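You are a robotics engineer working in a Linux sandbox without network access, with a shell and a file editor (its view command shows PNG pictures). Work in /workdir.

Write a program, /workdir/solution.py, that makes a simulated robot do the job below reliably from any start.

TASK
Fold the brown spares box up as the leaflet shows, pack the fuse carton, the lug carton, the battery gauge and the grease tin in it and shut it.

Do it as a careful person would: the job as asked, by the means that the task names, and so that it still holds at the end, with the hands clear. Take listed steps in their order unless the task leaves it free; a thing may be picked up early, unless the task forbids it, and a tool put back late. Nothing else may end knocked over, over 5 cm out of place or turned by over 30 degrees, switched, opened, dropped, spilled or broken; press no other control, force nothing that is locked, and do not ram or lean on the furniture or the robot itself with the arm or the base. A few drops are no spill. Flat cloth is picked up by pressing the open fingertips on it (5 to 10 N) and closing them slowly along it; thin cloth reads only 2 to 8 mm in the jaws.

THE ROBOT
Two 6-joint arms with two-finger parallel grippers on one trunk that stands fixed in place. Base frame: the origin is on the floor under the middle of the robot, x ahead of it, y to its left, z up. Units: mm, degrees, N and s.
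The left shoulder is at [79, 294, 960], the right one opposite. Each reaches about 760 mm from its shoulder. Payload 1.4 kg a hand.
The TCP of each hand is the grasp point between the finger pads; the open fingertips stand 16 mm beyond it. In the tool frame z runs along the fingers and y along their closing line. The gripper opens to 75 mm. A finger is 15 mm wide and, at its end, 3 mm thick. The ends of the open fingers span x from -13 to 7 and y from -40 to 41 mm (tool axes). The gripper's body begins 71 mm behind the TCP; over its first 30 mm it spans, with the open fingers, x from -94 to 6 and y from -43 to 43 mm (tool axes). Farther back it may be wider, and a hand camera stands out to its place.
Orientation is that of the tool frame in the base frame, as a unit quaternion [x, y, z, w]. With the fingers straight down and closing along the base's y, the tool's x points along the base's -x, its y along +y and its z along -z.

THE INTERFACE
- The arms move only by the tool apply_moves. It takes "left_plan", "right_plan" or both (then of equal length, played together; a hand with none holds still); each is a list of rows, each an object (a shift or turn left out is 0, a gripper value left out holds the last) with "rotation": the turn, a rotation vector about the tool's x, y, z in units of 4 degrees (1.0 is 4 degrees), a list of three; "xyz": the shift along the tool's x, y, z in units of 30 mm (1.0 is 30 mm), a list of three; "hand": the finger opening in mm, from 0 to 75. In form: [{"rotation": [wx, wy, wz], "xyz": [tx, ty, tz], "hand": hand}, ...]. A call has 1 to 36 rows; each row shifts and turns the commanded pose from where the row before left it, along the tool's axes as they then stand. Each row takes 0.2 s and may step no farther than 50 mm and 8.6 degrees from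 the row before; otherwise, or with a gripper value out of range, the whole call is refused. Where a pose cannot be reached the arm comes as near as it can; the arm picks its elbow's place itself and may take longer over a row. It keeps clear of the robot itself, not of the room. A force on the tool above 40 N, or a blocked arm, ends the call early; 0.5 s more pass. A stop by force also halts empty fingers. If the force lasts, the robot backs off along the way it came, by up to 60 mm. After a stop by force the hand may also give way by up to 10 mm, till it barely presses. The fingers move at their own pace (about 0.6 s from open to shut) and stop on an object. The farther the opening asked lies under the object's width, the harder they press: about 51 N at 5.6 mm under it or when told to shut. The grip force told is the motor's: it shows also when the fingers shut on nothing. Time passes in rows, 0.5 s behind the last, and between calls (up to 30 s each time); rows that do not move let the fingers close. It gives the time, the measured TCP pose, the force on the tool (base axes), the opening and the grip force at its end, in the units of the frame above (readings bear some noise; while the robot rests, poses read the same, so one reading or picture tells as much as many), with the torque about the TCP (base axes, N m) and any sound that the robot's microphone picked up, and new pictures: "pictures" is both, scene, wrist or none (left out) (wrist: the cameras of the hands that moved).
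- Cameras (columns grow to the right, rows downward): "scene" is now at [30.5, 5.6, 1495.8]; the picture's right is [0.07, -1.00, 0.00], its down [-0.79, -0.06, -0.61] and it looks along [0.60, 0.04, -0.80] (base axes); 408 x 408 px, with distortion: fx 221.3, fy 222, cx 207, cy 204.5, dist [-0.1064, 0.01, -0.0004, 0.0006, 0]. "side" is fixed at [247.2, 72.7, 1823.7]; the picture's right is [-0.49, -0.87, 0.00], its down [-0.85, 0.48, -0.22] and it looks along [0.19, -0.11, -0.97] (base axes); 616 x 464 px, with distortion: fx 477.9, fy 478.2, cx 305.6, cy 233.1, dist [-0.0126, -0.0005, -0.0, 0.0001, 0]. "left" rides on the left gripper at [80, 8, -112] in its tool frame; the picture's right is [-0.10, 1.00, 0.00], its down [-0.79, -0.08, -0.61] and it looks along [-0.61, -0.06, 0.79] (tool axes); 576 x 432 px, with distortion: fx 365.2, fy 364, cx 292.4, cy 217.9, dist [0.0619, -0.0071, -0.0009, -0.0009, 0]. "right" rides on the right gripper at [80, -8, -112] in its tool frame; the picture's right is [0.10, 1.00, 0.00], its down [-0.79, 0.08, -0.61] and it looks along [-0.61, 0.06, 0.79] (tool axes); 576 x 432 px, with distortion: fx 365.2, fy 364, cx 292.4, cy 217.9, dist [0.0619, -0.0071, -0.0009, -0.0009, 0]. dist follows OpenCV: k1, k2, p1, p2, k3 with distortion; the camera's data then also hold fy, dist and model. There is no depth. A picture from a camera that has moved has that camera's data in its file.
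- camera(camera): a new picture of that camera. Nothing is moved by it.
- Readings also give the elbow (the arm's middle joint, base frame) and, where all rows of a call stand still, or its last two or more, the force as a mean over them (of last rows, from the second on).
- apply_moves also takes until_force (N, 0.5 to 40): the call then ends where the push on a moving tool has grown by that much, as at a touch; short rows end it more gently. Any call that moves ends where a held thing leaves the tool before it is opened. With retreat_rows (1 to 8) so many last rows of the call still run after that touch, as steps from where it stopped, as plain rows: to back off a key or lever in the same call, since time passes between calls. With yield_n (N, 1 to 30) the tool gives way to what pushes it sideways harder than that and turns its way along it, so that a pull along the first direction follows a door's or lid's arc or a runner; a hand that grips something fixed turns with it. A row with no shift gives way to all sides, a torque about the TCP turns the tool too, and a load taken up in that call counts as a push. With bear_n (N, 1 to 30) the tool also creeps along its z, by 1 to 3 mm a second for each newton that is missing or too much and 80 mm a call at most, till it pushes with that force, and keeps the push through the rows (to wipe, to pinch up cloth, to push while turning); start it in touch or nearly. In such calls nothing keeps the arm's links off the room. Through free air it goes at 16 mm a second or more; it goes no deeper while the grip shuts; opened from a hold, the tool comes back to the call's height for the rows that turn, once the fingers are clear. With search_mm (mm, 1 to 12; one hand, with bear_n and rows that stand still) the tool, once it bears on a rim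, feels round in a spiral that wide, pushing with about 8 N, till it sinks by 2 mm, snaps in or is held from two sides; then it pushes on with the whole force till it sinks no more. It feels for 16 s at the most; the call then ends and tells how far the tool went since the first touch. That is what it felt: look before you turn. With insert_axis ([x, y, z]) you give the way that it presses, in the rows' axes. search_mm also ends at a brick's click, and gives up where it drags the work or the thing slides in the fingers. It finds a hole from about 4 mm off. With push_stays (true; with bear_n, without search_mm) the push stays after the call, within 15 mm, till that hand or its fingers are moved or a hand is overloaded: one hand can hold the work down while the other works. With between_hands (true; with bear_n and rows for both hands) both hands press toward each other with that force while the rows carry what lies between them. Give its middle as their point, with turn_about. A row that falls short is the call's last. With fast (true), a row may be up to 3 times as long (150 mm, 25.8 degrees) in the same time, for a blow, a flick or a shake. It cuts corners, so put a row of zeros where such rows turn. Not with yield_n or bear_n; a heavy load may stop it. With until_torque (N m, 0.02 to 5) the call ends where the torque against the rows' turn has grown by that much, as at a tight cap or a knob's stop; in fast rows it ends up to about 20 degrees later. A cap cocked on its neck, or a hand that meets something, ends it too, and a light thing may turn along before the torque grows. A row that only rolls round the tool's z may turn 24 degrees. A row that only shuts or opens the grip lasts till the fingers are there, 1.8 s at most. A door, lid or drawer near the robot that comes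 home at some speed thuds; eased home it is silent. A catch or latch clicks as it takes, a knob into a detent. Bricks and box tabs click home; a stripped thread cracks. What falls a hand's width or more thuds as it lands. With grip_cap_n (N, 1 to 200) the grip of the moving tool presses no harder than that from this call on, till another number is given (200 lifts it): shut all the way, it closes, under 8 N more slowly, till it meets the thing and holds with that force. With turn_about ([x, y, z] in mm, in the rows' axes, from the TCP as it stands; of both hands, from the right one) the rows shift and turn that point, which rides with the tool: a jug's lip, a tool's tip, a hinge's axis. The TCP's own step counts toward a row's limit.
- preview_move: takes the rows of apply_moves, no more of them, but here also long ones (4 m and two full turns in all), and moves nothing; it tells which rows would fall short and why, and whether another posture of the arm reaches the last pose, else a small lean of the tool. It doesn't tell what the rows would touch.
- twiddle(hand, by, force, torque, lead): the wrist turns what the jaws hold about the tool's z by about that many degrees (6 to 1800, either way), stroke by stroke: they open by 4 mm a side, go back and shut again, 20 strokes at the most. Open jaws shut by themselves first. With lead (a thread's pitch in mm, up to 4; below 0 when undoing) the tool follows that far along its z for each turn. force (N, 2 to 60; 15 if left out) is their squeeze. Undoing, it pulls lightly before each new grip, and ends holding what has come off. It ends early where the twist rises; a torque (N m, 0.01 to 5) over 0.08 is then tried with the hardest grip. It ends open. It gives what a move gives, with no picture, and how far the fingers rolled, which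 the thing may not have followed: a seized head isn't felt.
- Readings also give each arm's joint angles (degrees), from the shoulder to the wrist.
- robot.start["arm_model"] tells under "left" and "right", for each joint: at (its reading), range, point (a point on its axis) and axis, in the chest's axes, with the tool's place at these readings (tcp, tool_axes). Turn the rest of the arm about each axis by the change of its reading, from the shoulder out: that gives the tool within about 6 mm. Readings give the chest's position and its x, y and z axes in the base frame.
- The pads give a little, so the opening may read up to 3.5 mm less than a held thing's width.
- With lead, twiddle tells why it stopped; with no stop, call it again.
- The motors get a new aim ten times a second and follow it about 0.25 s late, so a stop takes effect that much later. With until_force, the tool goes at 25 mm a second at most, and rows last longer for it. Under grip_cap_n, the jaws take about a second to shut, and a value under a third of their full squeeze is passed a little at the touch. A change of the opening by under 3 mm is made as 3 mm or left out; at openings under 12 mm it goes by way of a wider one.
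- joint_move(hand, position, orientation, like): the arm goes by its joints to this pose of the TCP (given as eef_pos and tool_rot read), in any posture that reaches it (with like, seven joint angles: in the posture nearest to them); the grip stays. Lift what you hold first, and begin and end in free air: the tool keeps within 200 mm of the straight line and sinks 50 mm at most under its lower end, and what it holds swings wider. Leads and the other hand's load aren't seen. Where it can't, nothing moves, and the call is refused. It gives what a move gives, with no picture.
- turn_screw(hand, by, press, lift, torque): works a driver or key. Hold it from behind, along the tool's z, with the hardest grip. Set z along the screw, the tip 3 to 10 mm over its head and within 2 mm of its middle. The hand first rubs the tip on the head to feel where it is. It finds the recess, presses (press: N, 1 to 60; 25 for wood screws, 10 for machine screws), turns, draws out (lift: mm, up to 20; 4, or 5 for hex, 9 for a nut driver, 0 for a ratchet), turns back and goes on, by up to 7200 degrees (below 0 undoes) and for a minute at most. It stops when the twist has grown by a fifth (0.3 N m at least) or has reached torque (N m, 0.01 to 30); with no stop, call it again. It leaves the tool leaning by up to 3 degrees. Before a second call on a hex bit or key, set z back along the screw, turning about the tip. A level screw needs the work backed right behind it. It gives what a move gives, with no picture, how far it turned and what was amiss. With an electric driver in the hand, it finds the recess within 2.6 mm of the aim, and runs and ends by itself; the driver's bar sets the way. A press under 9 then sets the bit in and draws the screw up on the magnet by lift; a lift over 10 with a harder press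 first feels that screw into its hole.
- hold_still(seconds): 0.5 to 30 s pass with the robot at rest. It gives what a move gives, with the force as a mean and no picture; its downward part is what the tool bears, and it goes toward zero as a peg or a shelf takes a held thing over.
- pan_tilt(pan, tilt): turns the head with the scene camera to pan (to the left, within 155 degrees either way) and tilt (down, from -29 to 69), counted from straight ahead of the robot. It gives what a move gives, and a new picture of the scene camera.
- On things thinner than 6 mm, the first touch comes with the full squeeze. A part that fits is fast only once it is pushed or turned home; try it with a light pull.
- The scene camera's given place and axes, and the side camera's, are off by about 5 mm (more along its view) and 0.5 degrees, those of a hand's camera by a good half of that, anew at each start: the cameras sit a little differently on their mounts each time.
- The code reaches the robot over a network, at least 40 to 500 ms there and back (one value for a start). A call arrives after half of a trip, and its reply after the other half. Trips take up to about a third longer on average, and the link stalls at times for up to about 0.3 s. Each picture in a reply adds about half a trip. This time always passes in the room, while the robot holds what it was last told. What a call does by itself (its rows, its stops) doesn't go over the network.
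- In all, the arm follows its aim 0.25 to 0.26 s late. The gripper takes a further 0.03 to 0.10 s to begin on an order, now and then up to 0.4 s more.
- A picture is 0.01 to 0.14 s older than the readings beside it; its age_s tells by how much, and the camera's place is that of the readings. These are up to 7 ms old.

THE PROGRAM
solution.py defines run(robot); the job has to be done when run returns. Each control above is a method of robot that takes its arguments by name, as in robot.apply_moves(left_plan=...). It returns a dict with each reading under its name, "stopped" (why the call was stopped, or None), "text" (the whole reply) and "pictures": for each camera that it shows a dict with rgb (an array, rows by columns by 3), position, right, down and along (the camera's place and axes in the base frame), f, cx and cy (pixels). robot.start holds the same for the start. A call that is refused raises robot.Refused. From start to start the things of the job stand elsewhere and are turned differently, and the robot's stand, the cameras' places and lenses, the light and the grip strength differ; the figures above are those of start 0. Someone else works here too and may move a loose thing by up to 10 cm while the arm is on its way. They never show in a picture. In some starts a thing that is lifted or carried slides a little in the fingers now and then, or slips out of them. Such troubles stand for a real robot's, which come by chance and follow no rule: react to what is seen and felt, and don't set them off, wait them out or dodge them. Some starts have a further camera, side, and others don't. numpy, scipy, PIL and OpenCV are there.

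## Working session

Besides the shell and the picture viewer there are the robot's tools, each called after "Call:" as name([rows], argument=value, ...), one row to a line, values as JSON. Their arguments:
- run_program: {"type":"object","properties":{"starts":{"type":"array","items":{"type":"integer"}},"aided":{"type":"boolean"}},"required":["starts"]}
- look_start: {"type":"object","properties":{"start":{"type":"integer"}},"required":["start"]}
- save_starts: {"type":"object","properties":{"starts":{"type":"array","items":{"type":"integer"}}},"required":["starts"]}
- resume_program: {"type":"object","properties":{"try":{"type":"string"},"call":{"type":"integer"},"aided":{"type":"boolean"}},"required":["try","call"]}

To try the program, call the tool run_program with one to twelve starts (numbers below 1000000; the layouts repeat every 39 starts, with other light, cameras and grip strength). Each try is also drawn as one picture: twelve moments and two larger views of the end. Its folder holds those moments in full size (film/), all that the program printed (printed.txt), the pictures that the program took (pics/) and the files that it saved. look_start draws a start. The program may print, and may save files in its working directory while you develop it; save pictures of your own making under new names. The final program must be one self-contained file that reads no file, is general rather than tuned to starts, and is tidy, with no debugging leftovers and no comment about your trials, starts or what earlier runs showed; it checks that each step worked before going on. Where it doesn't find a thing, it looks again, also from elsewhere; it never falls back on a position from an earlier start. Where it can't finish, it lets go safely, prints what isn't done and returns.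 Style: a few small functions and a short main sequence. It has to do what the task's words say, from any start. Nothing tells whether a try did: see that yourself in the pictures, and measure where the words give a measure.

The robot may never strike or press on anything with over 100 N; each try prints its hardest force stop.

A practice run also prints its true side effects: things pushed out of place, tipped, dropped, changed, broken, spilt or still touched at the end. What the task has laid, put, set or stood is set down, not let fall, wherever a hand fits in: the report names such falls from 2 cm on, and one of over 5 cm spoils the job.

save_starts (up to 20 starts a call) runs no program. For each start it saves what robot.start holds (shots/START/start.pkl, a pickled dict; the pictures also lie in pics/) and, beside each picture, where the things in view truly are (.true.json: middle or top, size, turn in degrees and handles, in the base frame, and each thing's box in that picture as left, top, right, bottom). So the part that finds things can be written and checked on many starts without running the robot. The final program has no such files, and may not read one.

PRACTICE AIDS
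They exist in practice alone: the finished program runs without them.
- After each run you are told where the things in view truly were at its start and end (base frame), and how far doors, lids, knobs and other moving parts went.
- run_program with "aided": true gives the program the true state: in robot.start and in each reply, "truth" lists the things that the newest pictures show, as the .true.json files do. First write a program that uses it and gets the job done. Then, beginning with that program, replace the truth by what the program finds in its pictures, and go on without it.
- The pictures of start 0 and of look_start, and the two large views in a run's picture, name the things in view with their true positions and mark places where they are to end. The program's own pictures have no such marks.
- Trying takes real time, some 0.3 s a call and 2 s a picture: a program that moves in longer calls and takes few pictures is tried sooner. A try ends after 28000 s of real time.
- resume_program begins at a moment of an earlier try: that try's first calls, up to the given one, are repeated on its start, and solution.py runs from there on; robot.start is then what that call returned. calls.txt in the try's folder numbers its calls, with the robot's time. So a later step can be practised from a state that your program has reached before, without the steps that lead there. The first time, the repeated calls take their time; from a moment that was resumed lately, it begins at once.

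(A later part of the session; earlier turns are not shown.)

```bash
cd /workdir && cat src/a_geom.py src/b_arm.py src/c_box.py
```

```text
import itertools
import re

import cv2
import numpy as np
from scipy.optimize import least_squares
from scipy.spatial.transform import Rotation

# ---------------------------------------------------------------- geometry

TABLE = 740.0
EX, EY, EZ = np.eye(3)
ZERO = np.zeros(3)
DOWN = np.diag([-1.0, 1.0, -1.0])


class Trouble(Exception):
    """A step that could not be done."""


def vec(*v):
    return np.array(v, float)


def norm(v):
    return np.sqrt((v * v).sum(-1))


def unit(v):
    return v / (norm(v)[..., None] + 1e-12)


def dot(a, b):
    return (a * b).sum(-1)


def cross(a, b):
    return a[..., (1, 2, 0)] * b[..., (2, 0, 1)] - a[..., (2, 0, 1)] * b[..., (1, 2, 0)]


def apply(R, v):
    return dot(R, np.asarray(v)[..., None, :])


def least(*values):
    return np.min(np.broadcast_arrays(*values), axis=0)


def sind(a):
    return np.sin(np.radians(a))


def cosd(a):
    return np.cos(np.radians(a))


def wrap(angle):
    return (angle + 180) % 360 - 180


def turned(w):
    """Rotation matrix of a rotation vector in degrees."""
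    w = np.radians(np.asarray(w, float))
    if w.ndim == 1:
        return cv2.Rodrigues(w)[0]
    return Rotation.from_rotvec(w.reshape(-1, 3)).as_matrix().reshape(w.shape + (3,))


def turn_of(R):
    return np.degrees(Rotation.from_matrix(R).as_rotvec())


def frame(z, x):
    z = unit(np.asarray(z, float))
    x = unit(x - np.dot(x, z) * z)
    return np.c_[x, cross(z, x), z]


# ---------------------------------------------------------------- arm model
# Joints: yaw, shoulder, elbow, wrist pitch, wrist yaw, roll (degrees, alike for both arms).
# These functions also take whole arrays of poses.

UPPER, FORE, CRANK = 263.9, 252.2, 13.8
LOWEST, HIGHEST = vec(-110, -60, 22, -88, -88, -118), vec(110, 118, 172, 88, 88, 118)
STIFFNESS = np.radians(vec(80, 80, 80, 10, 10, 10))
FRICTION = vec(.25, .83, .58, .43, .47, .4)
MASSES = np.triu(np.tile(vec(0, 1.47, .98, .47, .4, .65), (6, 1)))


def chain(root, q):
    """TCP place and axes, and each joint's place and axis."""
    yaw, lift, elbow, pitch, swing, roll = (q[..., i, None] for i in range(6))
    out, n = cosd(yaw) * EX + sind(yaw) * EY, cosd(yaw) * EY - sind(yaw) * EX
    upper, fore, d = (sind(a) * out + cosd(a) * EZ for a in (lift, lift + elbow - CRANK, lift + elbow + pitch))
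    points = root + np.stack([0 * d, 20 * out, UPPER * upper, FORE * fore, 74 * d, 0 * d], -2).cumsum(-2)
    z, x0 = cosd(swing) * d + sind(swing) * n, cross(n, d)
    x = cosd(roll) * x0 + sind(roll) * cross(z, x0)
    return (points[..., 4, :] + 166 * z + 44.5 * x, np.stack([x, cross(z, x), z], -1), points,
            np.stack([EZ + 0 * n, n, n, n, -x0, z], -2))


def joints(root, p, R):
    """Joint angles for a TCP pose; out of reach, the elbow's angle goes on below its limit."""
    x, z = R[..., 0], R[..., 2]
    w = p - 44.5 * x - 166 * z - root
    out = unit(w * (1, 1, 0))
    n = cross(EZ, out)
    d = unit(z - dot(z, n)[..., None] * n)
    r, h, x0 = dot(w - 74 * d, out) - 20, w[..., 2] - 74 * d[..., 2], cross(n, d)
    bend = (r * r + h * h - UPPER ** 2 - FORE ** 2) / (2 * UPPER * FORE)
    elbow = np.arccos(np.clip(bend, -1, 1)) - np.clip(bend - 1, 0, 1)
    lift = np.arctan2(r, h) - np.arctan2(FORE * np.sin(elbow), UPPER + FORE * np.cos(elbow))
    pitch = np.arctan2(dot(d, out), d[..., 2]) % (2 * np.pi)
    q = [np.arctan2(out[..., 1], out[..., 0]), lift, elbow, pitch - lift - elbow,
         np.arcsin(np.clip(dot(z, n), -1, 1)), np.arctan2(dot(x, cross(z, x0)), dot(x, x0))]
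    return np.degrees(np.stack(q, -1)) + vec(0, 0, CRANK, -CRANK, 0, 0)


def joint_margin(q):
    return (np.minimum(q - LOWEST, HIGHEST - q) * vec(1, 1, .6, 1, 1, 1)).min(-1)


def weight_torque(links):
    _, R, P, axes = links
    centres = np.concatenate([P[..., :1, :], (P[..., 1:4, :] + P[..., 2:5, :]) / 2,
                              P[..., 4:, :] + vec(10, 75)[:, None] * R[..., None, :, 2]], -2)
    return 9.81e-3 * cross(MASSES @ centres - MASSES.sum(1)[:, None] * P, axes)[..., 2]


def finger_balls():
    """One finger as balls (x, y outward from its pad, z, radius) in the tool frame."""
    balls = []
    for z, x0, x1, thick in ((13, -2, 3, 3), (0, -10, 3, 5), (-15, -19, 2, 8), (-32, -32, 0, 13),
                             (-48, -52, -2, 18), (-64, -84, -4, 22)):
        for x in np.linspace(x0, x1, max(2, int((x1 - x0) / 12) + 1)):
            r = thick * (1 - .6 * (x1 - x) / (x1 - x0 + 20)) / 2
            balls.append((x, r, z, r + 1))
    return np.array(balls)


FINGERS = np.vstack([finger_balls(), finger_balls() * vec(1, -1, 1, 1)])
PALM = np.array([(x, y, -82, 15) for x in (-82, -57, -32, -7) for y in (-32, 0, 32)]
                + [(-44.5, 0, z, 31) for z in (-110, -135, -160)]
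                + [(80, 0, -112, 22), (50, 0, -114, 9), (25, 0, -115, 9), (0, 0, -116, 9), (-85, 0, -112, 20)])
HAND = np.vstack([FINGERS, PALM])
HAND_OUTLINE = np.array([(3, 2, 13, 3), (3, -2, 13, 3), (-82, 32, -82, 15), (-82, -32, -82, 15), (-7, 32, -82, 15),
                         (-7, -32, -82, 15), (80, 0, -112, 22)])


def with_radii(centres, radii):
    return np.concatenate([centres, np.broadcast_to(radii, centres.shape[:-1])[..., None]], -1)


def hand_balls(p, R, opening, hand=HAND):
    spread = (np.sign(hand[:, 1]) * (hand[:, 2] > -70))[:, None] * EY * np.asarray(opening)[..., None, None] / 2
    return with_radii(p[..., None, :] + (hand[:, :3] + spread) @ np.swapaxes(R, -1, -2), hand[:, 3])


def arm_balls(links, opening, hand=HAND):
    """The hand, wrist and forearm as balls (x, y, z, radius)."""
    p, R, P, axes = links
    elbow, pitch, swing, m = P[..., 2, :], P[..., 3, :], P[..., 4, :], axes[..., 4, :]
    rest = [swing, swing + 40 * m, swing + 55 * m, pitch + 35 * m + (swing - pitch) / 3]
    rest += [pitch + (elbow - pitch) * t for t in ((0, .2, .4, .6, .8, 1) if hand is HAND else (0,))]
    radii = ([33, 33, 32, 28] + [38] * 6)[:len(rest)]
    return np.concatenate([hand_balls(p, R, opening, hand), with_radii(np.stack(rest, -2), radii)], -2)


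def gap(balls, others):
    """How far each set of balls keeps from one other set."""
    a, b = balls[..., :3], others.reshape(-1, 4)
    far = np.sqrt(np.abs(dot(a, a)[..., None] + dot(b[:, :3], b[:, :3]) - 2 * a @ b[:, :3].T))
    return ((far - b[:, 3]).min(-1, initial=999) - balls[..., 3]).min(-1)


def trunk_gap(balls):
    ahead, over = np.maximum(balls[..., 0] - 160, 0), np.maximum(abs(balls[..., 2] - 875) - 25, 0)
    return (np.hypot(ahead, over) - balls[..., 3]).min(-1)
# ---------------------------------------------------------------- arm control

TIP = vec(3, 0, 16)
FLEX = vec(0, .06, .2, .26, .25, .25)
BACKLASH = vec(.13, .07, .02, .05, .04, .07)
ROOTS = {'left': vec(60, 300, 960), 'right': vec(60, -300, 960)}
STILL = dict(xyz=[0, 0, 0])


class Step:
    """A true tool pose with its opening, and the force and moment (N m) that the tool is to exert there."""

    def __init__(self, p, R, opening, force=ZERO, moment=ZERO):
        self.p, self.R, self.opening, self.force, self.moment = self.parts = p, R, opening, force, moment

    def __getitem__(self, index):
        return Step(*(part[index] for part in self.parts))

    def tip(self, finger=0):
        """The end of one finger (-1 or 1 along the tool's y), or the middle between them."""
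        return self.p + self.R @ (TIP + finger * (self.opening / 2 + HALF) * EY)

    def but(self, shift=ZERO, opening=None):
        """The step without its load, shifted or opened otherwise."""
        return Step(self.p + shift, self.R, self.opening if opening is None else opening)

    def pushing(self, force, at=None, moment=ZERO):
        lever = ((self.tip() if at is None else at) - self.p) / 1000
        return Step(self.p, self.R, self.opening, self.force + force, self.moment + moment + cross(lever, force))


def stack(steps):
    return Step(*(np.array(part, float) for part in zip(*(step.parts for step in steps))))


def with_tip(point, R, opening, finger=0):
    return Step(point - Step(ZERO, R, opening).tip(finger), R, opening)


class Arm:
    """One arm, driven in true poses: its joint offsets, give and friction are allowed for."""

    def __init__(self, robot, side):
        self.robot, self.side, self.root = robot, side, ROOTS[side]
        self.offset, self.flex, self.mount = np.zeros(6), FLEX.copy(), np.zeros(6)
        self.droop, self.slack = np.zeros(6), np.zeros(6)
        self.home = Step(self.root * vec(0, 1.6, 1) + vec(250, 0, 20), DOWN, 75)
        self.read(robot.start)
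        self.rebase()
        self.told, self.grip, self.gains = min(self.width, 75.0), 0, 1
        view = View(robot.start['pictures'][side])
        self.camera = self.R.T @ view.R, self.R.T @ (view.t - self.p)

    def read(self, reply):
        self.reply, self.p = reply, np.array(reply[self.side + '_eef_pos'])
        self.R = Rotation.from_quat(reply[self.side + '_tool_rot']).as_matrix()
        self.width = reply[self.side + '_gripper_width']
        self.q = joints(ROOTS[self.side], self.p, self.R)

    def rebase(self):
        """Carry on from the measured pose, as the robot does after a stop."""
        self.sent, self.aim, self.wish, self.torque = (self.p, self.R), self.q, self.q, np.zeros(6)
        self.step = self.pose()

    def joint_error(self, q, torque, slack):
        load = weight_torque(chain(ZERO, q)) - .55 * torque
        return self.offset + self.flex * load + .07 * np.tanh(load / .1) - BACKLASH * slack

    def pose(self):
        return Step(*chain(self.root, self.q + self.joint_error(self.q, self.torque, self.slack))[:2], self.width)

    def angles(self, step):
        return joints(self.root, step.p, step.R)

    def load(self, step):
        p, _, points, axes = chain(self.root, self.angles(step))
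        return dot(axes, cross(p[..., None, :] - points, step.force[..., None, :]) / 1000 + step.moment[..., None, :])

    def aims(self, step):
        """The joint angles that the motors are told for a step."""
        q, torque = self.angles(step), self.load(step)
        return q - self.joint_error(q, torque, 0) + torque / STIFFNESS

    def balls(self, step, hand=HAND):
        return arm_balls(chain(self.root, self.angles(step)), step.opening, hand)

    def aimed_balls(self, step):
        """Where the robot believes that it is sending the arm."""
        return arm_balls(chain(ROOTS[self.side], self.aims(step)), step.opening)

    def rows(self, q, torque, opening):
        """Rows that bring the true joint angles to q while the joints exert this torque."""
        wish = q - self.joint_error(q, torque, 0)
        aim = wish + torque / STIFFNESS
        self.slack = np.clip(self.slack + (aim - self.aim) / .1, -1, 1)
        self.aim, self.torque, self.wish = aim, torque, wish + BACKLASH * self.slack
        told = np.clip(aim + (FRICTION + BACKLASH) * self.slack - self.droop, LOWEST + .5, HIGHEST - .5)
        (p0, R0), (p, R) = self.sent, chain(ROOTS[self.side], told)[:2]
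        self.sent, w = (p, R), turn_of(R0.T @ R)
        if self.grip:
            self.told = 0.0
        elif abs(opening - self.told) >= 3.05:
            self.told = float(np.clip(opening, 0, 75))
        n = int(max(norm(p - p0) / 48, norm(w) / 8.4)) + 1
        return [dict(xyz=((R0 @ turned(w * i / n)).T @ (p - p0) / n / 30).tolist(), rotation=(w / n / 4).tolist(),
                     hand=self.told) for i in range(n)]

    def plan(self, step, pace):
        """Rows along a straight line to a step; pace is in mm a row."""
        a, self.step, rows = self.step, step, []
        w, t0, t1 = turn_of(step.R @ a.R.T), self.torque, self.load(step)
        n = int(max(norm(step.tip() - a.tip()), 4.5 * norm(w), 3 * abs(t1 - t0).max()) / pace) + 1
        for s in np.arange(1, n + 1) / n:
            between = with_tip(a.tip() + s * (step.tip() - a.tip()), turned(s * w) @ a.R, 0)
            rows += self.rows(self.angles(between), t0 + s * (t1 - t0), a.opening + s * (step.opening - a.opening))
        return rows

    def go(self, *steps, pace=12):
        play({self: steps}, pace)

    def wait(self, rows=4):
        self.go(*[self.step] * rows)


def send(plans):
    """Play rows for one or both arms and let them come to rest; gives the row at which card left the jaws, if any."""
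    robot, count = next(iter(plans)).robot, max(map(len, plans.values())) + 2
    for i in range(0, count, 36):
        n = min(36, count - i)
        rows = {arm.side + '_plan': (r[i:i + n] + [STILL] * n)[:n] for arm, r in plans.items()}
        try:
            reply = robot.apply_moves(pictures='none', grip_cap_n=max(arm.grip for arm in plans) or 200, **rows)
            ended = reply['stopped'] or 'out of reach' in reply['text'] and 'out of reach'
        except robot.Refused as refusal:
            reply, ended = robot.hold_still(seconds=.5), str(refusal)
        for arm in next(iter(plans)).pair:
            arm.read(reply)
            if ended:
                arm.rebase()
        slipped = ended and re.search(r'row (\d+).*left the tool', ended)
        if slipped:
            return i + int(slipped[1])
        if ended:
            raise Trouble('a move was cut short: ' + ended)


def play(paths, pace=12):
    """Move arms through their steps, in time with each other."""
    for _ in range(3):
        plans, ends = {arm: [] for arm in paths}, []
        for steps in zip(*paths.values()):
            for arm, step in zip(paths, steps):
                plans[arm] += arm.plan(step, pace)
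            ends.append(max(map(len, plans.values())))
            for rows in plans.values():
                rows += [STILL] * (ends[-1] - len(rows))
        held = {other: other.step for other in arm.pair if other not in paths}
        stop = send(plans)
        if not stop:
            return
        for other, step in held.items():
            send({other: other.plan(step, 6)})
        paths = {arm: steps[np.searchsorted(ends[:-1], stop):] for arm, steps in paths.items()}
# ---------------------------------------------------------------- the box
# Box frame: origin on the table under the middle of the base, lid toward +y, front wall toward -y.

HALF = 1.5


def make_panels():
    """name: (parent, hinge point, hinge axis, outline when flat, the outline's cut edges)"""
    def both(*pts):
        return list(pts) + [(-x, y) for x, y in pts[::-1]]
    panels = {
        'base': (None, (0, 0), (1, 0), both((96.5, -76.5), (96.5, 76.5)), []),
        'front': ('base', (0, -76.5), (-1, 0), both((96.5, -124.7), (96.5, -76.5)), [0, 2]),
        'top': ('front', (0, -124.7), (-1, 0), both((92.9, -131.4), (92.9, -124.7)), [0, 2]),
        'inner': ('top', (0, -131.4), (-1, 0), both((90, -178), (92.8, -131.4)), [0, 2, 3]),
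        'back': ('base', (0, 76.5), (1, 0), both((96, 76.5), (96, 124.6)), [0, 2]),
        'lid': ('back', (0, 124.6), (1, 0), both((92, 124.6), (92, 267.6)), []),
        'flap': ('lid', (0, 267.6), (1, 0), both((86, 267.6), (75, 307)), [0, 1, 2])}
    for s in (1, -1):
        for name, parent, hinge, axis, outline, cut in (
                ('side', 'base', (96.5, 0), (0, -s), [(96.5, -73.3), (144.5, -73.3), (144.5, 73.3), (96.5, 73.3)], [1]),
                ('front ear', ('side', s), (120, -73.3), (-1, 0),
                 [(99.5, -133.5), (132, -133.5), (142.5, -115), (142.5, -73.3), (99.5, -73.3)], [0, 1, 2, 4]),
                ('back ear', ('side', s), (120, 73.3), (1, 0),
                 [(99.5, 73.3), (142.5, 73.3), (142.5, 109), (132, 127.5), (99.5, 127.5)], [1, 2, 3, 4]),
                ('wing', 'lid', (92, 211), (0, -s),
                 [(92, 130.5), (103.5, 135.5), (115, 146), (124.3, 160.8), (131, 176), (131, 246), (92, 260)],
                 [0, 1, 2, 3, 4, 5])):
            panels[name, s] = (parent, (s * hinge[0], hinge[1]), axis, [(s * x, y) for x, y in outline], cut)
    return {name: (parent, vec(*hinge, HALF), vec(*axis, 0), np.array([(x, y, HALF) for x, y in outline]), cut)
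            for name, (parent, hinge, axis, outline, cut) in panels.items()}


PANELS = make_panels()
AREAS = {name: cv2.contourArea(panel[3][:, :2].astype(np.float32)) for name, panel in PANELS.items()}


def lineage(name):
    """A panel and those that it hangs on."""
    return [name] + lineage(PANELS[name][0]) if name else []


def title(name):
    return name if isinstance(name, str) else ('right ' if name[1] > 0 else 'left ') + name[0]


def make_edges(step=4):
    """Points along the cut edges: panel number, place and outward direction."""
    found = []
    for k, (name, (_, _, _, outline, cut)) in enumerate(PANELS.items()):
        for i in cut:
            a, b = outline[i], outline[(i + 1) % len(outline)]
            length, d = np.linalg.norm(b - a), unit(b - a)
            out = cross(d, EZ) * np.sign(cross(d, EZ) @ (a - outline.mean(0)))
            n = max(1, int((length - 3) / step))
            for p in a + d * (1.5 + (np.arange(n)[:, None] + .5) / n * (length - 3)):
                tab = abs(abs(p[0]) - 52.5) if name == 'inner' and i == 3 else 99
                if not 15.5 < tab < 19.5:
                    found.append((k, *(p + out * 2.7 * (tab < 16)), *out))
    for s in (1, -1):
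        for x in np.arange(37, 70, step):
            found += [(0, s * x, -73.5, HALF, 0, 1, 0), (0, s * x, -68.5, HALF, 0, -1, 0)]
        found += [(0, s * 34, -71, HALF, s, 0, 0), (0, s * 72, -71, HALF, -s, 0, 0)]
    found = np.array(found)
    return found[:, 0].astype(int), found[:, 1:4], found[:, 4:]


EDGE_PANEL, EDGE_AT, EDGE_OUT = make_edges()


class Box:
    """Where the box lies and how far each crease is folded (degrees)."""

    def __init__(self, x, y, yaw, angles=()):
        self.x, self.y, self.yaw = self.place = x, y, yaw
        self.t, self.R = vec(x, y, TABLE), turned(yaw * EZ)
        self.angles = {**dict.fromkeys(PANELS, 0), **dict(angles)}
        self.frames = {None: (self.R, self.t)}
        for name, (parent, hinge, axis, _, _) in PANELS.items():
            Q, (R, t) = turned(axis * self.angles[name]), self.frames[parent]
            self.frames[name] = (R @ Q, t + R @ (hinge - Q @ hinge))
        del self.frames[None]

    def moved(self, x, y, yaw):
        return Box(x, y, yaw, self.angles)

    def bent(self, angles):
        return Box(*self.place, {**self.angles, **angles})

    def at(self, x, y, z=0, panel='base'):
        """Where a point of the flat blank now is."""
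        R, t = self.frames[panel]
        return t + R @ vec(x, y, z)

    def way(self, x, y, z=0, panel='base'):
        return self.frames[panel][0] @ vec(x, y, z)

    def outline(self, name):
        R, t = self.frames[name]
        return PANELS[name][3] @ R.T + t

    def flat(self):
        """The panels that lie on the table."""
        return [name for name in PANELS if self.outline(name)[:, 2].max() < TABLE + 9]

    def handles(self):
        """The sides that stand high enough to be taken by their faces."""
        return [('side', s) for s in (1, -1) if self.angles['side', s] > 42]

    def corners(self):
        return np.vstack([self.outline(name) for name in PANELS])

    def edges(self):
        R, t = (np.array(a)[EDGE_PANEL] for a in zip(*self.frames.values()))
        return apply(R, EDGE_AT) + t, apply(R, EDGE_OUT), R[:, :, 2]

    def gap(self, balls, skip=()):
        """How far each set of balls (x, y, z, radius) keeps from the card."""
        found = np.full(balls.shape[:-2], 999.)
        for name, (R, t) in self.frames.items():
            if name not in skip:
                outline, flat = PANELS[name][3], (balls[..., :3] - t) @ R
                far = norm(flat - flat.clip(outline.min(0), outline.max(0)))
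                found = np.minimum(found, (far - balls[..., 3]).min(-1, initial=999) - HALF)
        return found
```

```bash
cd /workdir && cat src/d_see.py src/e_find.py src/f_plan.py
```

```text
# ---------------------------------------------------------------- pictures

SEEN_TIP = vec(5.7, 2, 16)


def sample(image, uv):
    """The image at these pixel places; not a number outside it."""
    flat = uv.astype(np.float32).reshape(-1, uv.shape[-2], 2)
    parts = [cv2.remap(image, u[..., 0], u[..., 1], cv2.INTER_LINEAR, borderMode=cv2.BORDER_CONSTANT,
                       borderValue=(np.nan,) * 4) for u in np.array_split(flat, len(flat) // 30000 + 1)]
    return np.concatenate(parts).reshape(uv.shape[:-1] + image.shape[2:])


def shoot(robot, camera):
    return robot.camera(camera=camera)['pictures'][camera]


class View:
    """A picture with its lens and its camera's pose (R, t) in the base frame."""

    def __init__(self, picture, gains=1):
        self.f = vec(picture['f'], picture.get('fy', picture['f']))
        self.c = vec(picture['cx'], picture['cy'])
        self.dist = vec(*picture.get('dist', [0] * 5))
        u, _, v = np.linalg.svd(np.array([picture['right'], picture['down'], picture['along']], float).T)
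        self.R, self.t = u @ v, vec(*picture['position'])
        self.rgb = cv2.GaussianBlur((picture['rgb'] * gains).astype(np.float32), (0, 0), .7)
        self.brown = (self.rgb[..., 0] - self.rgb[..., 2]) / (self.rgb.sum(2) + 30)

    def lens(self, Y):
        z = np.maximum(Y[..., 2], 1)
        x, y = Y[..., 0] / z, Y[..., 1] / z
        r2 = np.minimum(x * x + y * y, 2.5)
        k1, k2, p1, p2, k3 = self.dist
        g = 1 + r2 * (k1 + r2 * (k2 + r2 * k3))
        return np.stack([x * g + 2 * p1 * x * y + p2 * (r2 + 2 * x * x),
                         y * g + p1 * (r2 + 2 * y * y) + 2 * p2 * x * y], -1) * self.f + self.c

    def pixels(self, X):
        return self.lens((X - self.t) @ self.R)

    def rays(self, uv):
        K = np.array([[self.f[0], 0, self.c[0]], [0, self.f[1], self.c[1]], [0, 0, 1]])
        n = cv2.undistortPointsIter(np.array(uv, float).reshape(-1, 1, 2), K, self.dist, None, None, (3, 30, 1e-9))
        return np.c_[n[:, 0], np.ones(len(n))] @ self.R.T

    def on_level(self, uv, z):
        rays = self.rays(uv)
        return self.t + rays * ((z - self.t[2]) / rays[:, 2:])

    def hide(self, balls):
        """Blank out what these balls cover."""
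        depth, mask = (balls[:, :3] - self.t) @ self.R[:, 2], np.zeros(self.brown.shape, np.uint8)
        for (u, v), r, z in zip(self.pixels(balls[:, :3]), balls[:, 3], depth):
            if z > 40:
                cv2.circle(mask, (int(u), int(v)), int((1.2 * r + 10) * self.f[0] / z), 1, -1)
        self.rgb[mask > 0] = self.brown[mask > 0] = np.nan


class HandView(View):
    """A new picture of an arm's own camera, with the fingers masked."""

    def __init__(self, arm):
        super().__init__(shoot(arm.robot, arm.side), arm.gains)
        R = self.R @ arm.camera[0].T
        self.q = joints(ROOTS[arm.side], self.t - R @ arm.camera[1], R)
        self.arm, self.torque, self.slack, self.width = arm, arm.torque, arm.slack, arm.width
        self.place()
        R, t = self.mounted()
        hand = np.zeros(self.brown.shape, np.uint8)
        finger = np.array([(8, -2, 18), (8, 5, 18), (-12, -2, 18), (-12, 5, 18), (8, -2, -70), (8, 30, -70),
                           (-90, -2, -70), (-90, 15, -70)]) + vec(0, self.width / 2, 0)
        for part in (finger, finger * vec(1, -1, 1), np.array(list(itertools.product((8, -94), (-70, 70), (-66, -90))))):
            cv2.fillConvexPoly(hand, cv2.convexHull(self.lens((part - t) @ R).astype(np.int32)), 1)
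        self.brown[cv2.dilate(hand, np.ones((9, 9), np.uint8)) > 0] = np.nan

    def mounted(self):
        return turned(self.arm.mount[3:]) @ self.arm.camera[0], self.arm.camera[1] + self.arm.mount[:3]

    def modelled(self):
        p, R = chain(self.arm.root, self.q + self.arm.joint_error(self.q, self.torque, self.slack))[:2]
        Q, t = self.mounted()
        return R @ Q, p + R @ t

    def place(self):
        self.R, self.t = self.modelled()

    def tip_pixels(self):
        R, t = self.mounted()
        tip = SEEN_TIP + vec(0, self.width / 2, 0)
        return self.lens((np.array([tip, tip * vec(1, -1, 1)]) - t) @ R)


def rough_match(view, box, span=30, turn=8, step=3):
    """Shift and turn a view over the table until the flat blank's outline fits; gives the score."""
    xs, ys = np.arange(-220, 220, 1.5), np.arange(-260, 390, 1.5)
    grid = box.t + np.stack([*np.meshgrid(xs, ys), np.full((len(ys), len(xs)), 2.)], -1) @ box.R.T
    top = sample(view.brown, view.pixels(grid))
    top[(grid - view.t) @ view.R[:, 2] < 20] = np.nan
    top = cv2.GaussianBlur(np.nan_to_num(np.clip(top / .06, -1, 1)).astype(np.float32), (0, 0), 1)
    P, out, eye = EDGE_AT[EDGE_PANEL > 0][::2, :2], EDGE_OUT[EDGE_PANEL > 0][::2, :2], (view.t - box.t) @ box.R
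    d = np.arange(-span, span + .1, step)
    shifts, tried = np.stack(np.meshgrid(d, d), -1).reshape(-1, 1, 2), []
    for a in np.arange(-turn, turn + .1, 1.5):
        Q = turned(a * EZ)[:2, :2]
        inner, outer = (sample(top, ((P + k * out - eye[:2]) @ Q.T + eye[:2] + shifts - (xs[0], ys[0])) / 1.5)
                        for k in (-3, 3))
        score = np.nansum(np.minimum(inner, -outer).clip(-.5, 1) - .5 * (-inner).clip(0, 1), 1)
        score -= .03 * np.hypot(*shifts[:, 0].T) + .1 * abs(a)
        tried.append((score.max(), a, *shifts[score.argmax(), 0]))
    score, a, dx, dy = max(tried)
    view.R, view.t = turned(-a * EZ) @ view.R, view.t - turned(-a * EZ) @ box.way(dx, dy)
    return score


def outline_matches(view, box, reach):
    """Which points of the card's cut edges show, on which face, at which pixels, and the normals there."""
    P, out, normal = box.edges()
    eye = view.t - P
    face = -HALF * np.sign((eye * normal).sum(1) * (eye * out).sum(1))[:, None]
    P = P + normal * face
    uv = view.pixels(P)
    n = unit((view.pixels(P + .5 * np.cross(out, normal)) - uv)[:, ::-1] * (1, -1))
    n *= np.sign(((view.pixels(P + .5 * out) - uv) * n).sum(1))[:, None]
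    s = np.arange(-reach - 3, reach + 3.1)
    line = sample(view.brown, uv[:, None] + s[None, :, None] * n[:, None])
    inner, outer, s = (line[:, :-6] + line[:, 1:-5]) / 2, (line[:, 6:] + line[:, 5:-1]) / 2, s[3:-3]
    drop = np.nan_to_num(np.where((inner > .04) & (outer < .02), line[:, 2:-4] - line[:, 4:-2], 0))
    k, i = (drop * (1 - .3 * (s / reach) ** 2)).argmax(1), np.arange(len(P))
    good = (drop[i, k] > .04) & (k > 0) & (k < len(s) - 1) & (-eye @ view.R[:, 2] > 30)
    k = k.clip(1, len(s) - 2)
    a, b, c = drop[i, k - 1], drop[i, k], drop[i, k + 1]
    off = s[k] + np.clip((a - c) / (2 * (a - 2 * b + c) - 1e-9), -1, 1)
    return good, face[good], (uv + off[:, None] * n)[good], n[good]


def fine_match(view, box, loose=(15, 5), reaches=(14, 10, 6, 4, 3, 3)):
    """Move a view until the card's outline fits; gives the number of fitting points and the fit's information."""
    R0, t0, prior = view.R, view.t, np.diag(np.repeat(vec(*loose), 3) ** -2)
    for reach in reaches:
        good, face, seen, n = outline_matches(view, box, reach)
        P, _, normal = box.edges()
        P = P[good] + normal[good] * face

        def misfit(x):
            return ((view.lens((P - view.t - x[:3]) @ (turned(x[3:]) @ view.R)) - seen) * n).sum(1)
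        for _ in range(3):
            r = misfit(np.zeros(6))
            J = np.array([(misfit(e / 100) - r) * 100 for e in np.eye(6)]).T
            w = .25 / (1 + (4 * r / reach) ** 2)
            H = J.T @ (J * w[:, None]) + prior
            x = -np.linalg.solve(H, J.T @ (w * r) + prior @ np.r_[view.t - t0, turn_of(view.R @ R0.T)])
            view.R, view.t = turned(x[3:]) @ view.R, view.t + x[:3]
    return (abs(r) < 1.2).sum(), H


def fingertips(views):
    """Where the two open fingers end in a hand's pictures, or None."""
    image, found = np.percentile([v.rgb.max(2) for v in views], 70, axis=0).astype(np.float32), []
    for u, v in views[0].tip_pixels().astype(int) - 30:
        patch = cv2.resize(image[v:v + 60, u:u + 60], None, fx=4, fy=4, interpolation=cv2.INTER_CUBIC)
        dark = patch < (np.percentile(patch, 2) + np.median(patch[:40])) / 2
        _, labels = cv2.connectedComponents(dark.astype(np.uint8))
        low = labels[-1][labels[-1] > 0]
        ys, xs = np.nonzero(labels == np.bincount(low).argmax()) if len(low) else ([0], [0])
        end = xs[ys < min(ys) + 12] if min(ys) > 4 else [0]
        if not 8 < np.ptp(end) < 44:
            return None
        found.append((u + (end.mean() + .5) / 4 - .5, v + ys.min() / 4 - .5))
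    return np.array(found)


def fit_box(views, box, loose=(5, 5, 2), creases=(), reaches=(14, 10, 6, 4, 3, 3)):
    """The box that best fits the views, starting from a guess; creases lists (name, spread) left free."""
    spread = np.r_[loose, [s for _, s in creases], np.tile(np.repeat((1.2, .3), 3), len(views))]
    count, poses = 3 + len(creases), [(v.R, v.t) for v in views]

    def state(x):
        x = x * spread
        for v, (R, t), d in zip(views, poses, x[count:].reshape(-1, 6)):
            pivot = t + 150 * R[:, 2]
            v.R, v.t = turned(d[3:]) @ R, pivot + turned(d[3:]) @ (t - pivot) + d[:3]
        angles = {name: box.angles.get(name, 0) + d for (name, _), d in zip(creases, x[3:])}
        return Box(box.x + x[0], box.y + x[1], box.yaw + x[2], {**box.angles, **angles})

    def misfit(x):
        P, _, normal = state(x).edges()
        return np.concatenate([((v.pixels(P[good] + normal[good] * face) - seen) * n).sum(1)
                               for v, (good, face, seen, n) in zip(views, matches)])
    x = np.zeros(len(spread))
    for reach in reaches:
        guess = state(x)
        matches = [outline_matches(v, guess, reach) for v in views]
        r = misfit(x)
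        J = np.array([(misfit(x + e / 100) - r) * 100 for e in np.eye(len(x))]).T
        for _ in range(3):
            w = .25 / (1 + (4 * r / reach) ** 2)
            H = J.T @ (J * w[:, None]) + np.eye(len(x))
            x = x - np.linalg.solve(H, J.T @ (w * r) + x)
            r = misfit(x)
    found = state(x)
    found.support, found.doubt = (abs(r) < 1.2).sum(), (np.sqrt(np.diag(np.linalg.inv(H))) * spread)[:count]
    return found
# ---------------------------------------------------------------- finding things in the head camera's picture

CELL = 4
GRID = np.stack(np.meshgrid(np.arange(0, 1100, CELL), np.arange(-800, 800, CELL), [TABLE], indexing='ij'), -1)[:, :, 0]


def white_balance(picture):
    """The gains that give the table its usual blue in a camera's picture."""
    view = View(picture)
    seen = sample(view.rgb, view.pixels(GRID[90:160, 70:330])).reshape(-1, 3) + 1
    tint = seen[:, 0] / seen[:, 2]
    return vec(72, 90, 111) / np.median(seen[tint <= np.nanpercentile(tint, 50)], axis=0)


class Table:
    """The table's near edge and the leaflet that stands on it."""

    def __init__(self, view):
        blue = np.nan_to_num(sample(view.brown, view.pixels(GRID[:, 75:-75])) / -.08).clip(0, 1).mean(1)
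        self.edge = GRID[2 + np.argmax(blue[4:150] - blue[:146]), 0, 0] + 10
        pale, along, found = np.log(view.rgb.min(2) + 5), np.arange(-400, 600, 10), []
        xs = self.edge + np.arange(270, 560, CELL)
        for angle in np.arange(-21, 21.1, 1.5):
            R = turned(angle * EZ)
            line = xs[:, None, None] * EX + along[:, None] * R[:, 1] + TABLE * EZ
            (p0, b0), (p1, b1), (_, b2) = ([sample(image, view.pixels(line + d * R[:, 0])) for image in (pale, view.brown)]
                                           for d in (-8, 10, 25))
            foot = np.nan_to_num(least((p1 - p0) / .7, 1.5 - abs(b1) / .07, 1.5 - abs(b2) / .07), nan=.2).clip(0, 1)
            score = cv2.blur(foot, (41, 1))
            i, j = np.unravel_index(score.argmax(), score.shape)
            found.append((score[i, j], angle, *line[i, j]))
        self.score, angle, *foot = max(found)
        self.foot, self.R = np.array(foot), turned(angle * EZ)

    def leaflet_gap(self, balls):
        behind, along, up = np.moveaxis((balls[..., :3] - self.foot) @ self.R, -1, 0)
        return (-least(behind - .35 * up, 225 - abs(along), 290 - up) - balls[..., 3]).min(-1)

    def before_leaflet(self, points):
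        """Which points of the table's top no part of the leaflet covers in the picture."""
        behind, along, _ = np.moveaxis((points - self.foot) @ self.R, -1, 0)
        return (points[..., 0] > self.edge) & (points[..., 0] < self.edge + 660) & (
            (behind < 0) | (abs(along) > 225 + .45 * behind))


def locate(view, table, guess, turns):
    """The box's rough place: where its outline, turned by one of these angles, best covers the brown."""
    brown = np.nan_to_num(sample(view.brown, view.pixels(GRID)) / .06 - .5).clip(-1, 1)
    brown = np.where(table.before_leaflet(GRID), brown, np.minimum(brown, 0)).astype(np.float32)
    brown, half, found = np.pad(brown, 90), 90, []
    for turn in turns:
        box, shape = guess.moved(guess.x, guess.y, guess.yaw + turn), np.zeros((2 * half + 1,) * 2, np.uint8)
        for name in PANELS:
            ray = box.outline(name) - view.t
            seen = view.t + ray * (TABLE - view.t[2]) / ray[:, 2:] - box.t
            cv2.fillConvexPoly(shape, (seen[:, 1::-1] / CELL + half).round().astype(np.int32), 1)
        pattern = 2 * shape.astype(np.float32) - cv2.dilate(shape, np.ones((9, 9), np.uint8))
        score = cv2.matchTemplate(brown, pattern, cv2.TM_CCORR) / abs(pattern).sum()
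        i, j = np.unravel_index(score.argmax(), score.shape)
        found.append((score[i, j], *GRID[i, j, :2], box.yaw))
    score, *place = max(found)
    return guess.moved(*place), score
# ---------------------------------------------------------------- planning: which arm, which way, and where the box has to lie

PRESS_TILTS, PRESS_TURNS = map(np.array, zip(*(
    (tilt, frame(turned(az * EZ) @ vec(sind(tilt), 0, -cosd(tilt)), turned(roll * EZ) @ EX))
    for tilt in (0, 15, 30, 45) for az in range(0, 360, 45 if tilt else 360) for roll in range(0, 360, 45))))
ENOUGH, AMPLE = 5, 18


class Task:
    """One thing to do to the box. Its ways are (cost, way); path gives a way's key steps."""
    touches, after, hold, held = (), (), 0, None

    def ready(self, box):
        return all(task.done(box) for task in self.after)

    def swept(self, box):
        """The box as it comes nearest to the hand that holds it down."""
        return box

    def footing(self, way):
        """Points of the box frame that have to lie on the table."""
        return [(0, 0)]


def arm_room(world, arm, steps, hand=HAND_OUTLINE):
    """How far an arm keeps from its joints' limits, its trunk, the table, the leaflet and the items at each step."""
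    balls = arm.balls(steps, hand)
    low = np.where(balls[..., 3] > 14, balls[..., 2] - balls[..., 3] - (balls[..., 3] > 25) * 15, np.inf).min(-1)
    return least(2 * joint_margin(arm.aims(steps)) + 2, trunk_gap(balls) - 18, 3 * (low - TABLE) + 3,
                 world.table.leaflet_gap(balls) - 10, 2 * gap(balls, world.item_balls()) + 10, 30)


def placed(places, points, free=False):
    """Box frame points, or free vectors, for each of many places (x, y, yaw) of the box."""
    moved = np.einsum('pij,...j->p...i', turned(places[:, 2:] * EZ), points)
    return moved if free else moved + (places * (1, 1, 0)).reshape((-1,) + (1,) * (points.ndim - 1) + (3,))


def unplaced(places, balls):
    """Each place's set of balls in the frame of the box that lies there."""
    return with_radii((balls[..., :3] - (places * (1, 1, 0))[:, None]) @ turned(places[:, 2:] * EZ), balls[..., 3])


def way_rooms(world, task, places):
    """The room that each place, arm and way leaves for a task, and what the ways cost."""
    box, ready = world.box.moved(0, 0, 0), task.ready(world.box)
    steps = stack([stack(task.path(box, way)) for _, way in task.ways])
    fixed = 3 * box.gap(hand_balls(*steps.parts[:3]), task.touches).min(-1) + 12 if ready else 30
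    footing = placed(places, np.array([[(x, y, 0) for x, y in task.footing(way)] for _, way in task.ways]))
    fixed = np.minimum(fixed, footing[..., 0].min(-1) - world.table.edge)
    steps = Step(placed(places, steps.p), placed(places, steps.R.swapaxes(-1, -2), True).swapaxes(-1, -2),
                 np.broadcast_to(steps.opening, (len(places),) + steps.opening.shape),
                 placed(places, steps.force, True), placed(places, steps.moment, True))
    rooms = np.full((len(places), 2, len(task.ways)), -99.)
    for i, arm in enumerate(world.arms):
        near = np.nonzero((fixed > 0) & (joint_margin(arm.angles(steps)).min(-1) > -3))
        if len(near[0]):
            wrist = arm.balls(steps[near], HAND_OUTLINE)[:, :, len(HAND_OUTLINE):].reshape(len(near[0]), -1, 4)
            rooms[:, i][near] = least(fixed[near], arm_room(world, arm, steps[near]).min(-1),
                                      2 * box.gap(unplaced(places[near[0]], wrist), box.flat()))
    return rooms, np.array([cost for cost, _ in task.ways])


def presses(world, arm, box, spots, force):
    """Steps with which a shut hand can press on these spots, their room and their cost."""
    tips = np.array([box.at(x, y, 3) for x, y in spots])
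    spot, turn = np.indices((len(spots), len(PRESS_TURNS))).reshape(2, -1)
    R, force = PRESS_TURNS[turn], np.tile(-force * EZ, (len(spot), 1))
    steps = Step(tips[spot] - R @ TIP, R, 0. * spot, force, cross(R @ TIP, force) / 1000)
    near = (joint_margin(arm.angles(steps)) > 0) & (tips[spot, 0] > world.table.edge + 12)
    steps, cost = steps[near], (.15 * PRESS_TILTS[turn] + .5 * spot)[near]
    return steps, least(arm_room(world, arm, steps), arm_room(world, arm, steps.but(60 * EZ)),
                        2 * box.gap(arm.balls(steps)[:, ::2], box.flat())), cost


def apart(arm, steps, other, other_steps):
    """The room between two arms, as they stand and as they are aimed."""
    return np.minimum(gap(arm.balls(steps), other.balls(other_steps)) - 12,
                      gap(arm.aimed_balls(steps), other.aimed_balls(other_steps)) - 20)


def best_hold(world, box, task, arm, way):
    """The best step for the other hand to hold the box down with, and its room."""
    holder, path = world.other(arm), stack(task.path(box, way)[:task.held])
    steps, room, cost = presses(world, holder, task.swept(box), task.holds(way), task.hold)
    room = np.minimum(room, gap(holder.balls(steps, HAND_OUTLINE), arm.balls(path, HAND_OUTLINE)) - 25)
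    best = np.argsort(cost - room)[:25]
    if not len(best):
        return None, -99
    room = np.minimum(room[best], apart(holder, steps[best], arm, path))
    k = np.argmax(room - cost[best] * (room > ENOUGH))
    return steps[best[k]], room[k]


def best_plan(world, box, task, need):
    """(arm, way, hold) to do a task with where this box lies, or None."""
    rooms, costs = way_rooms(world, task, vec(*box.place)[None])
    order = np.argsort((costs - rooms[0]).ravel())
    for i, k in [ik for ik in zip(*np.unravel_index(order, rooms[0].shape)) if rooms[0][ik] >= need][:4]:
        arm, way = world.arms[i], task.ways[k][1]
        hold, room = best_hold(world, box, task, arm, way) if task.hold else (None, need)
        if room >= need:
            return arm, way, hold


def lying_room(world, places):
    """For places of the box: the room to the leaflet, to the table's edge and the trunk, and to each loose item."""
    box = world.box.moved(0, 0, 0)
    corners = placed(places, box.corners())
    weight = placed(places, np.average([box.outline(n).mean(0) for n in PANELS], 0, [AREAS[n] for n in PANELS]))
    firm = least(weight[:, 0] - 45, places[:, 0] - 55) - world.table.edge
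    clear = np.minimum(norm(corners[..., :2]).min(-1) - 130, trunk_gap(with_radii(corners, 20)))
    return (world.table.leaflet_gap(with_radii(corners, 25)), np.minimum(firm, clear),
            box.gap(unplaced(places, world.item_balls())[:, :, None]))


def slide_paths(world, places, count):
    """The box's way to each place, drawn back from the leaflet where need be."""
    start = vec(*world.box.place)
    paths = start + (places - start)[:, None] * np.linspace(0, 1, count)[:, None]
    back = np.minimum(lying_room(world, paths.reshape(-1, 3))[0], 0).reshape(-1, count)
    paths[:, 1:, 0] += 1.05 * back[:, 1:]
    return paths


def best_place(world, tasks):
    """A place for the box that suits most of these tasks, and the items that lie in the way there."""
    box, edge = world.box, world.table.edge
    places = np.array(list(itertools.product(np.arange(max(edge + 62, 260), min(edge + 340, 620), 20),
                                             np.arange(-200, 251, 50),
                                             box.yaw + (np.arange(-180, 181, 15) if box.handles() else ZERO[:1]))))
    places = places[np.minimum(*lying_room(world, places)[:2]) > 5]
    _, firm, items = lying_room(world, slide_paths(world, places, 7)[:, 1:].reshape(-1, 3))
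    firm, blocked = firm.reshape(len(places), 6).min(1) > -10, (items.reshape(len(places), 6, -1) < 0).any(1)
    places, blocked = places[firm], blocked[firm]
    rooms = np.array([way_rooms(world, task, places)[0].max((1, 2), initial=-99) for task in tasks])
    ready = np.array([task.ready(box) for task in tasks])
    if box.handles():
        grips = np.max([way_rooms(world, Handle(name), places)[0] for name in box.handles()], axis=(0, 2, 3))
        rooms = np.minimum(rooms, grips)
    score = np.where(ready, 1, .4) @ np.interp(rooms, (ENOUGH, AMPLE, 30), (0, 1, 1.1)) - 1.5 * blocked.sum(1)
    score -= abs(places[:, 2] - box.yaw) / 150 + norm(places[:, :2] - (box.x, box.y)) / 600
    for need in (AMPLE, ENOUGH + 4):
        for k in [k for k in np.argsort(-score) if (rooms[ready, k] >= need).any()][:12]:
            if any(best_plan(world, box.moved(*places[k]), task, need * .7)
                   for task, room in zip(tasks, rooms[:, k]) if room >= need and task.ready(box)):
                return places[k], [name for name, b in zip(world.items, blocked[k]) if b]
    raise Trouble('there is no place on the table where the arms can do the next fold')
```

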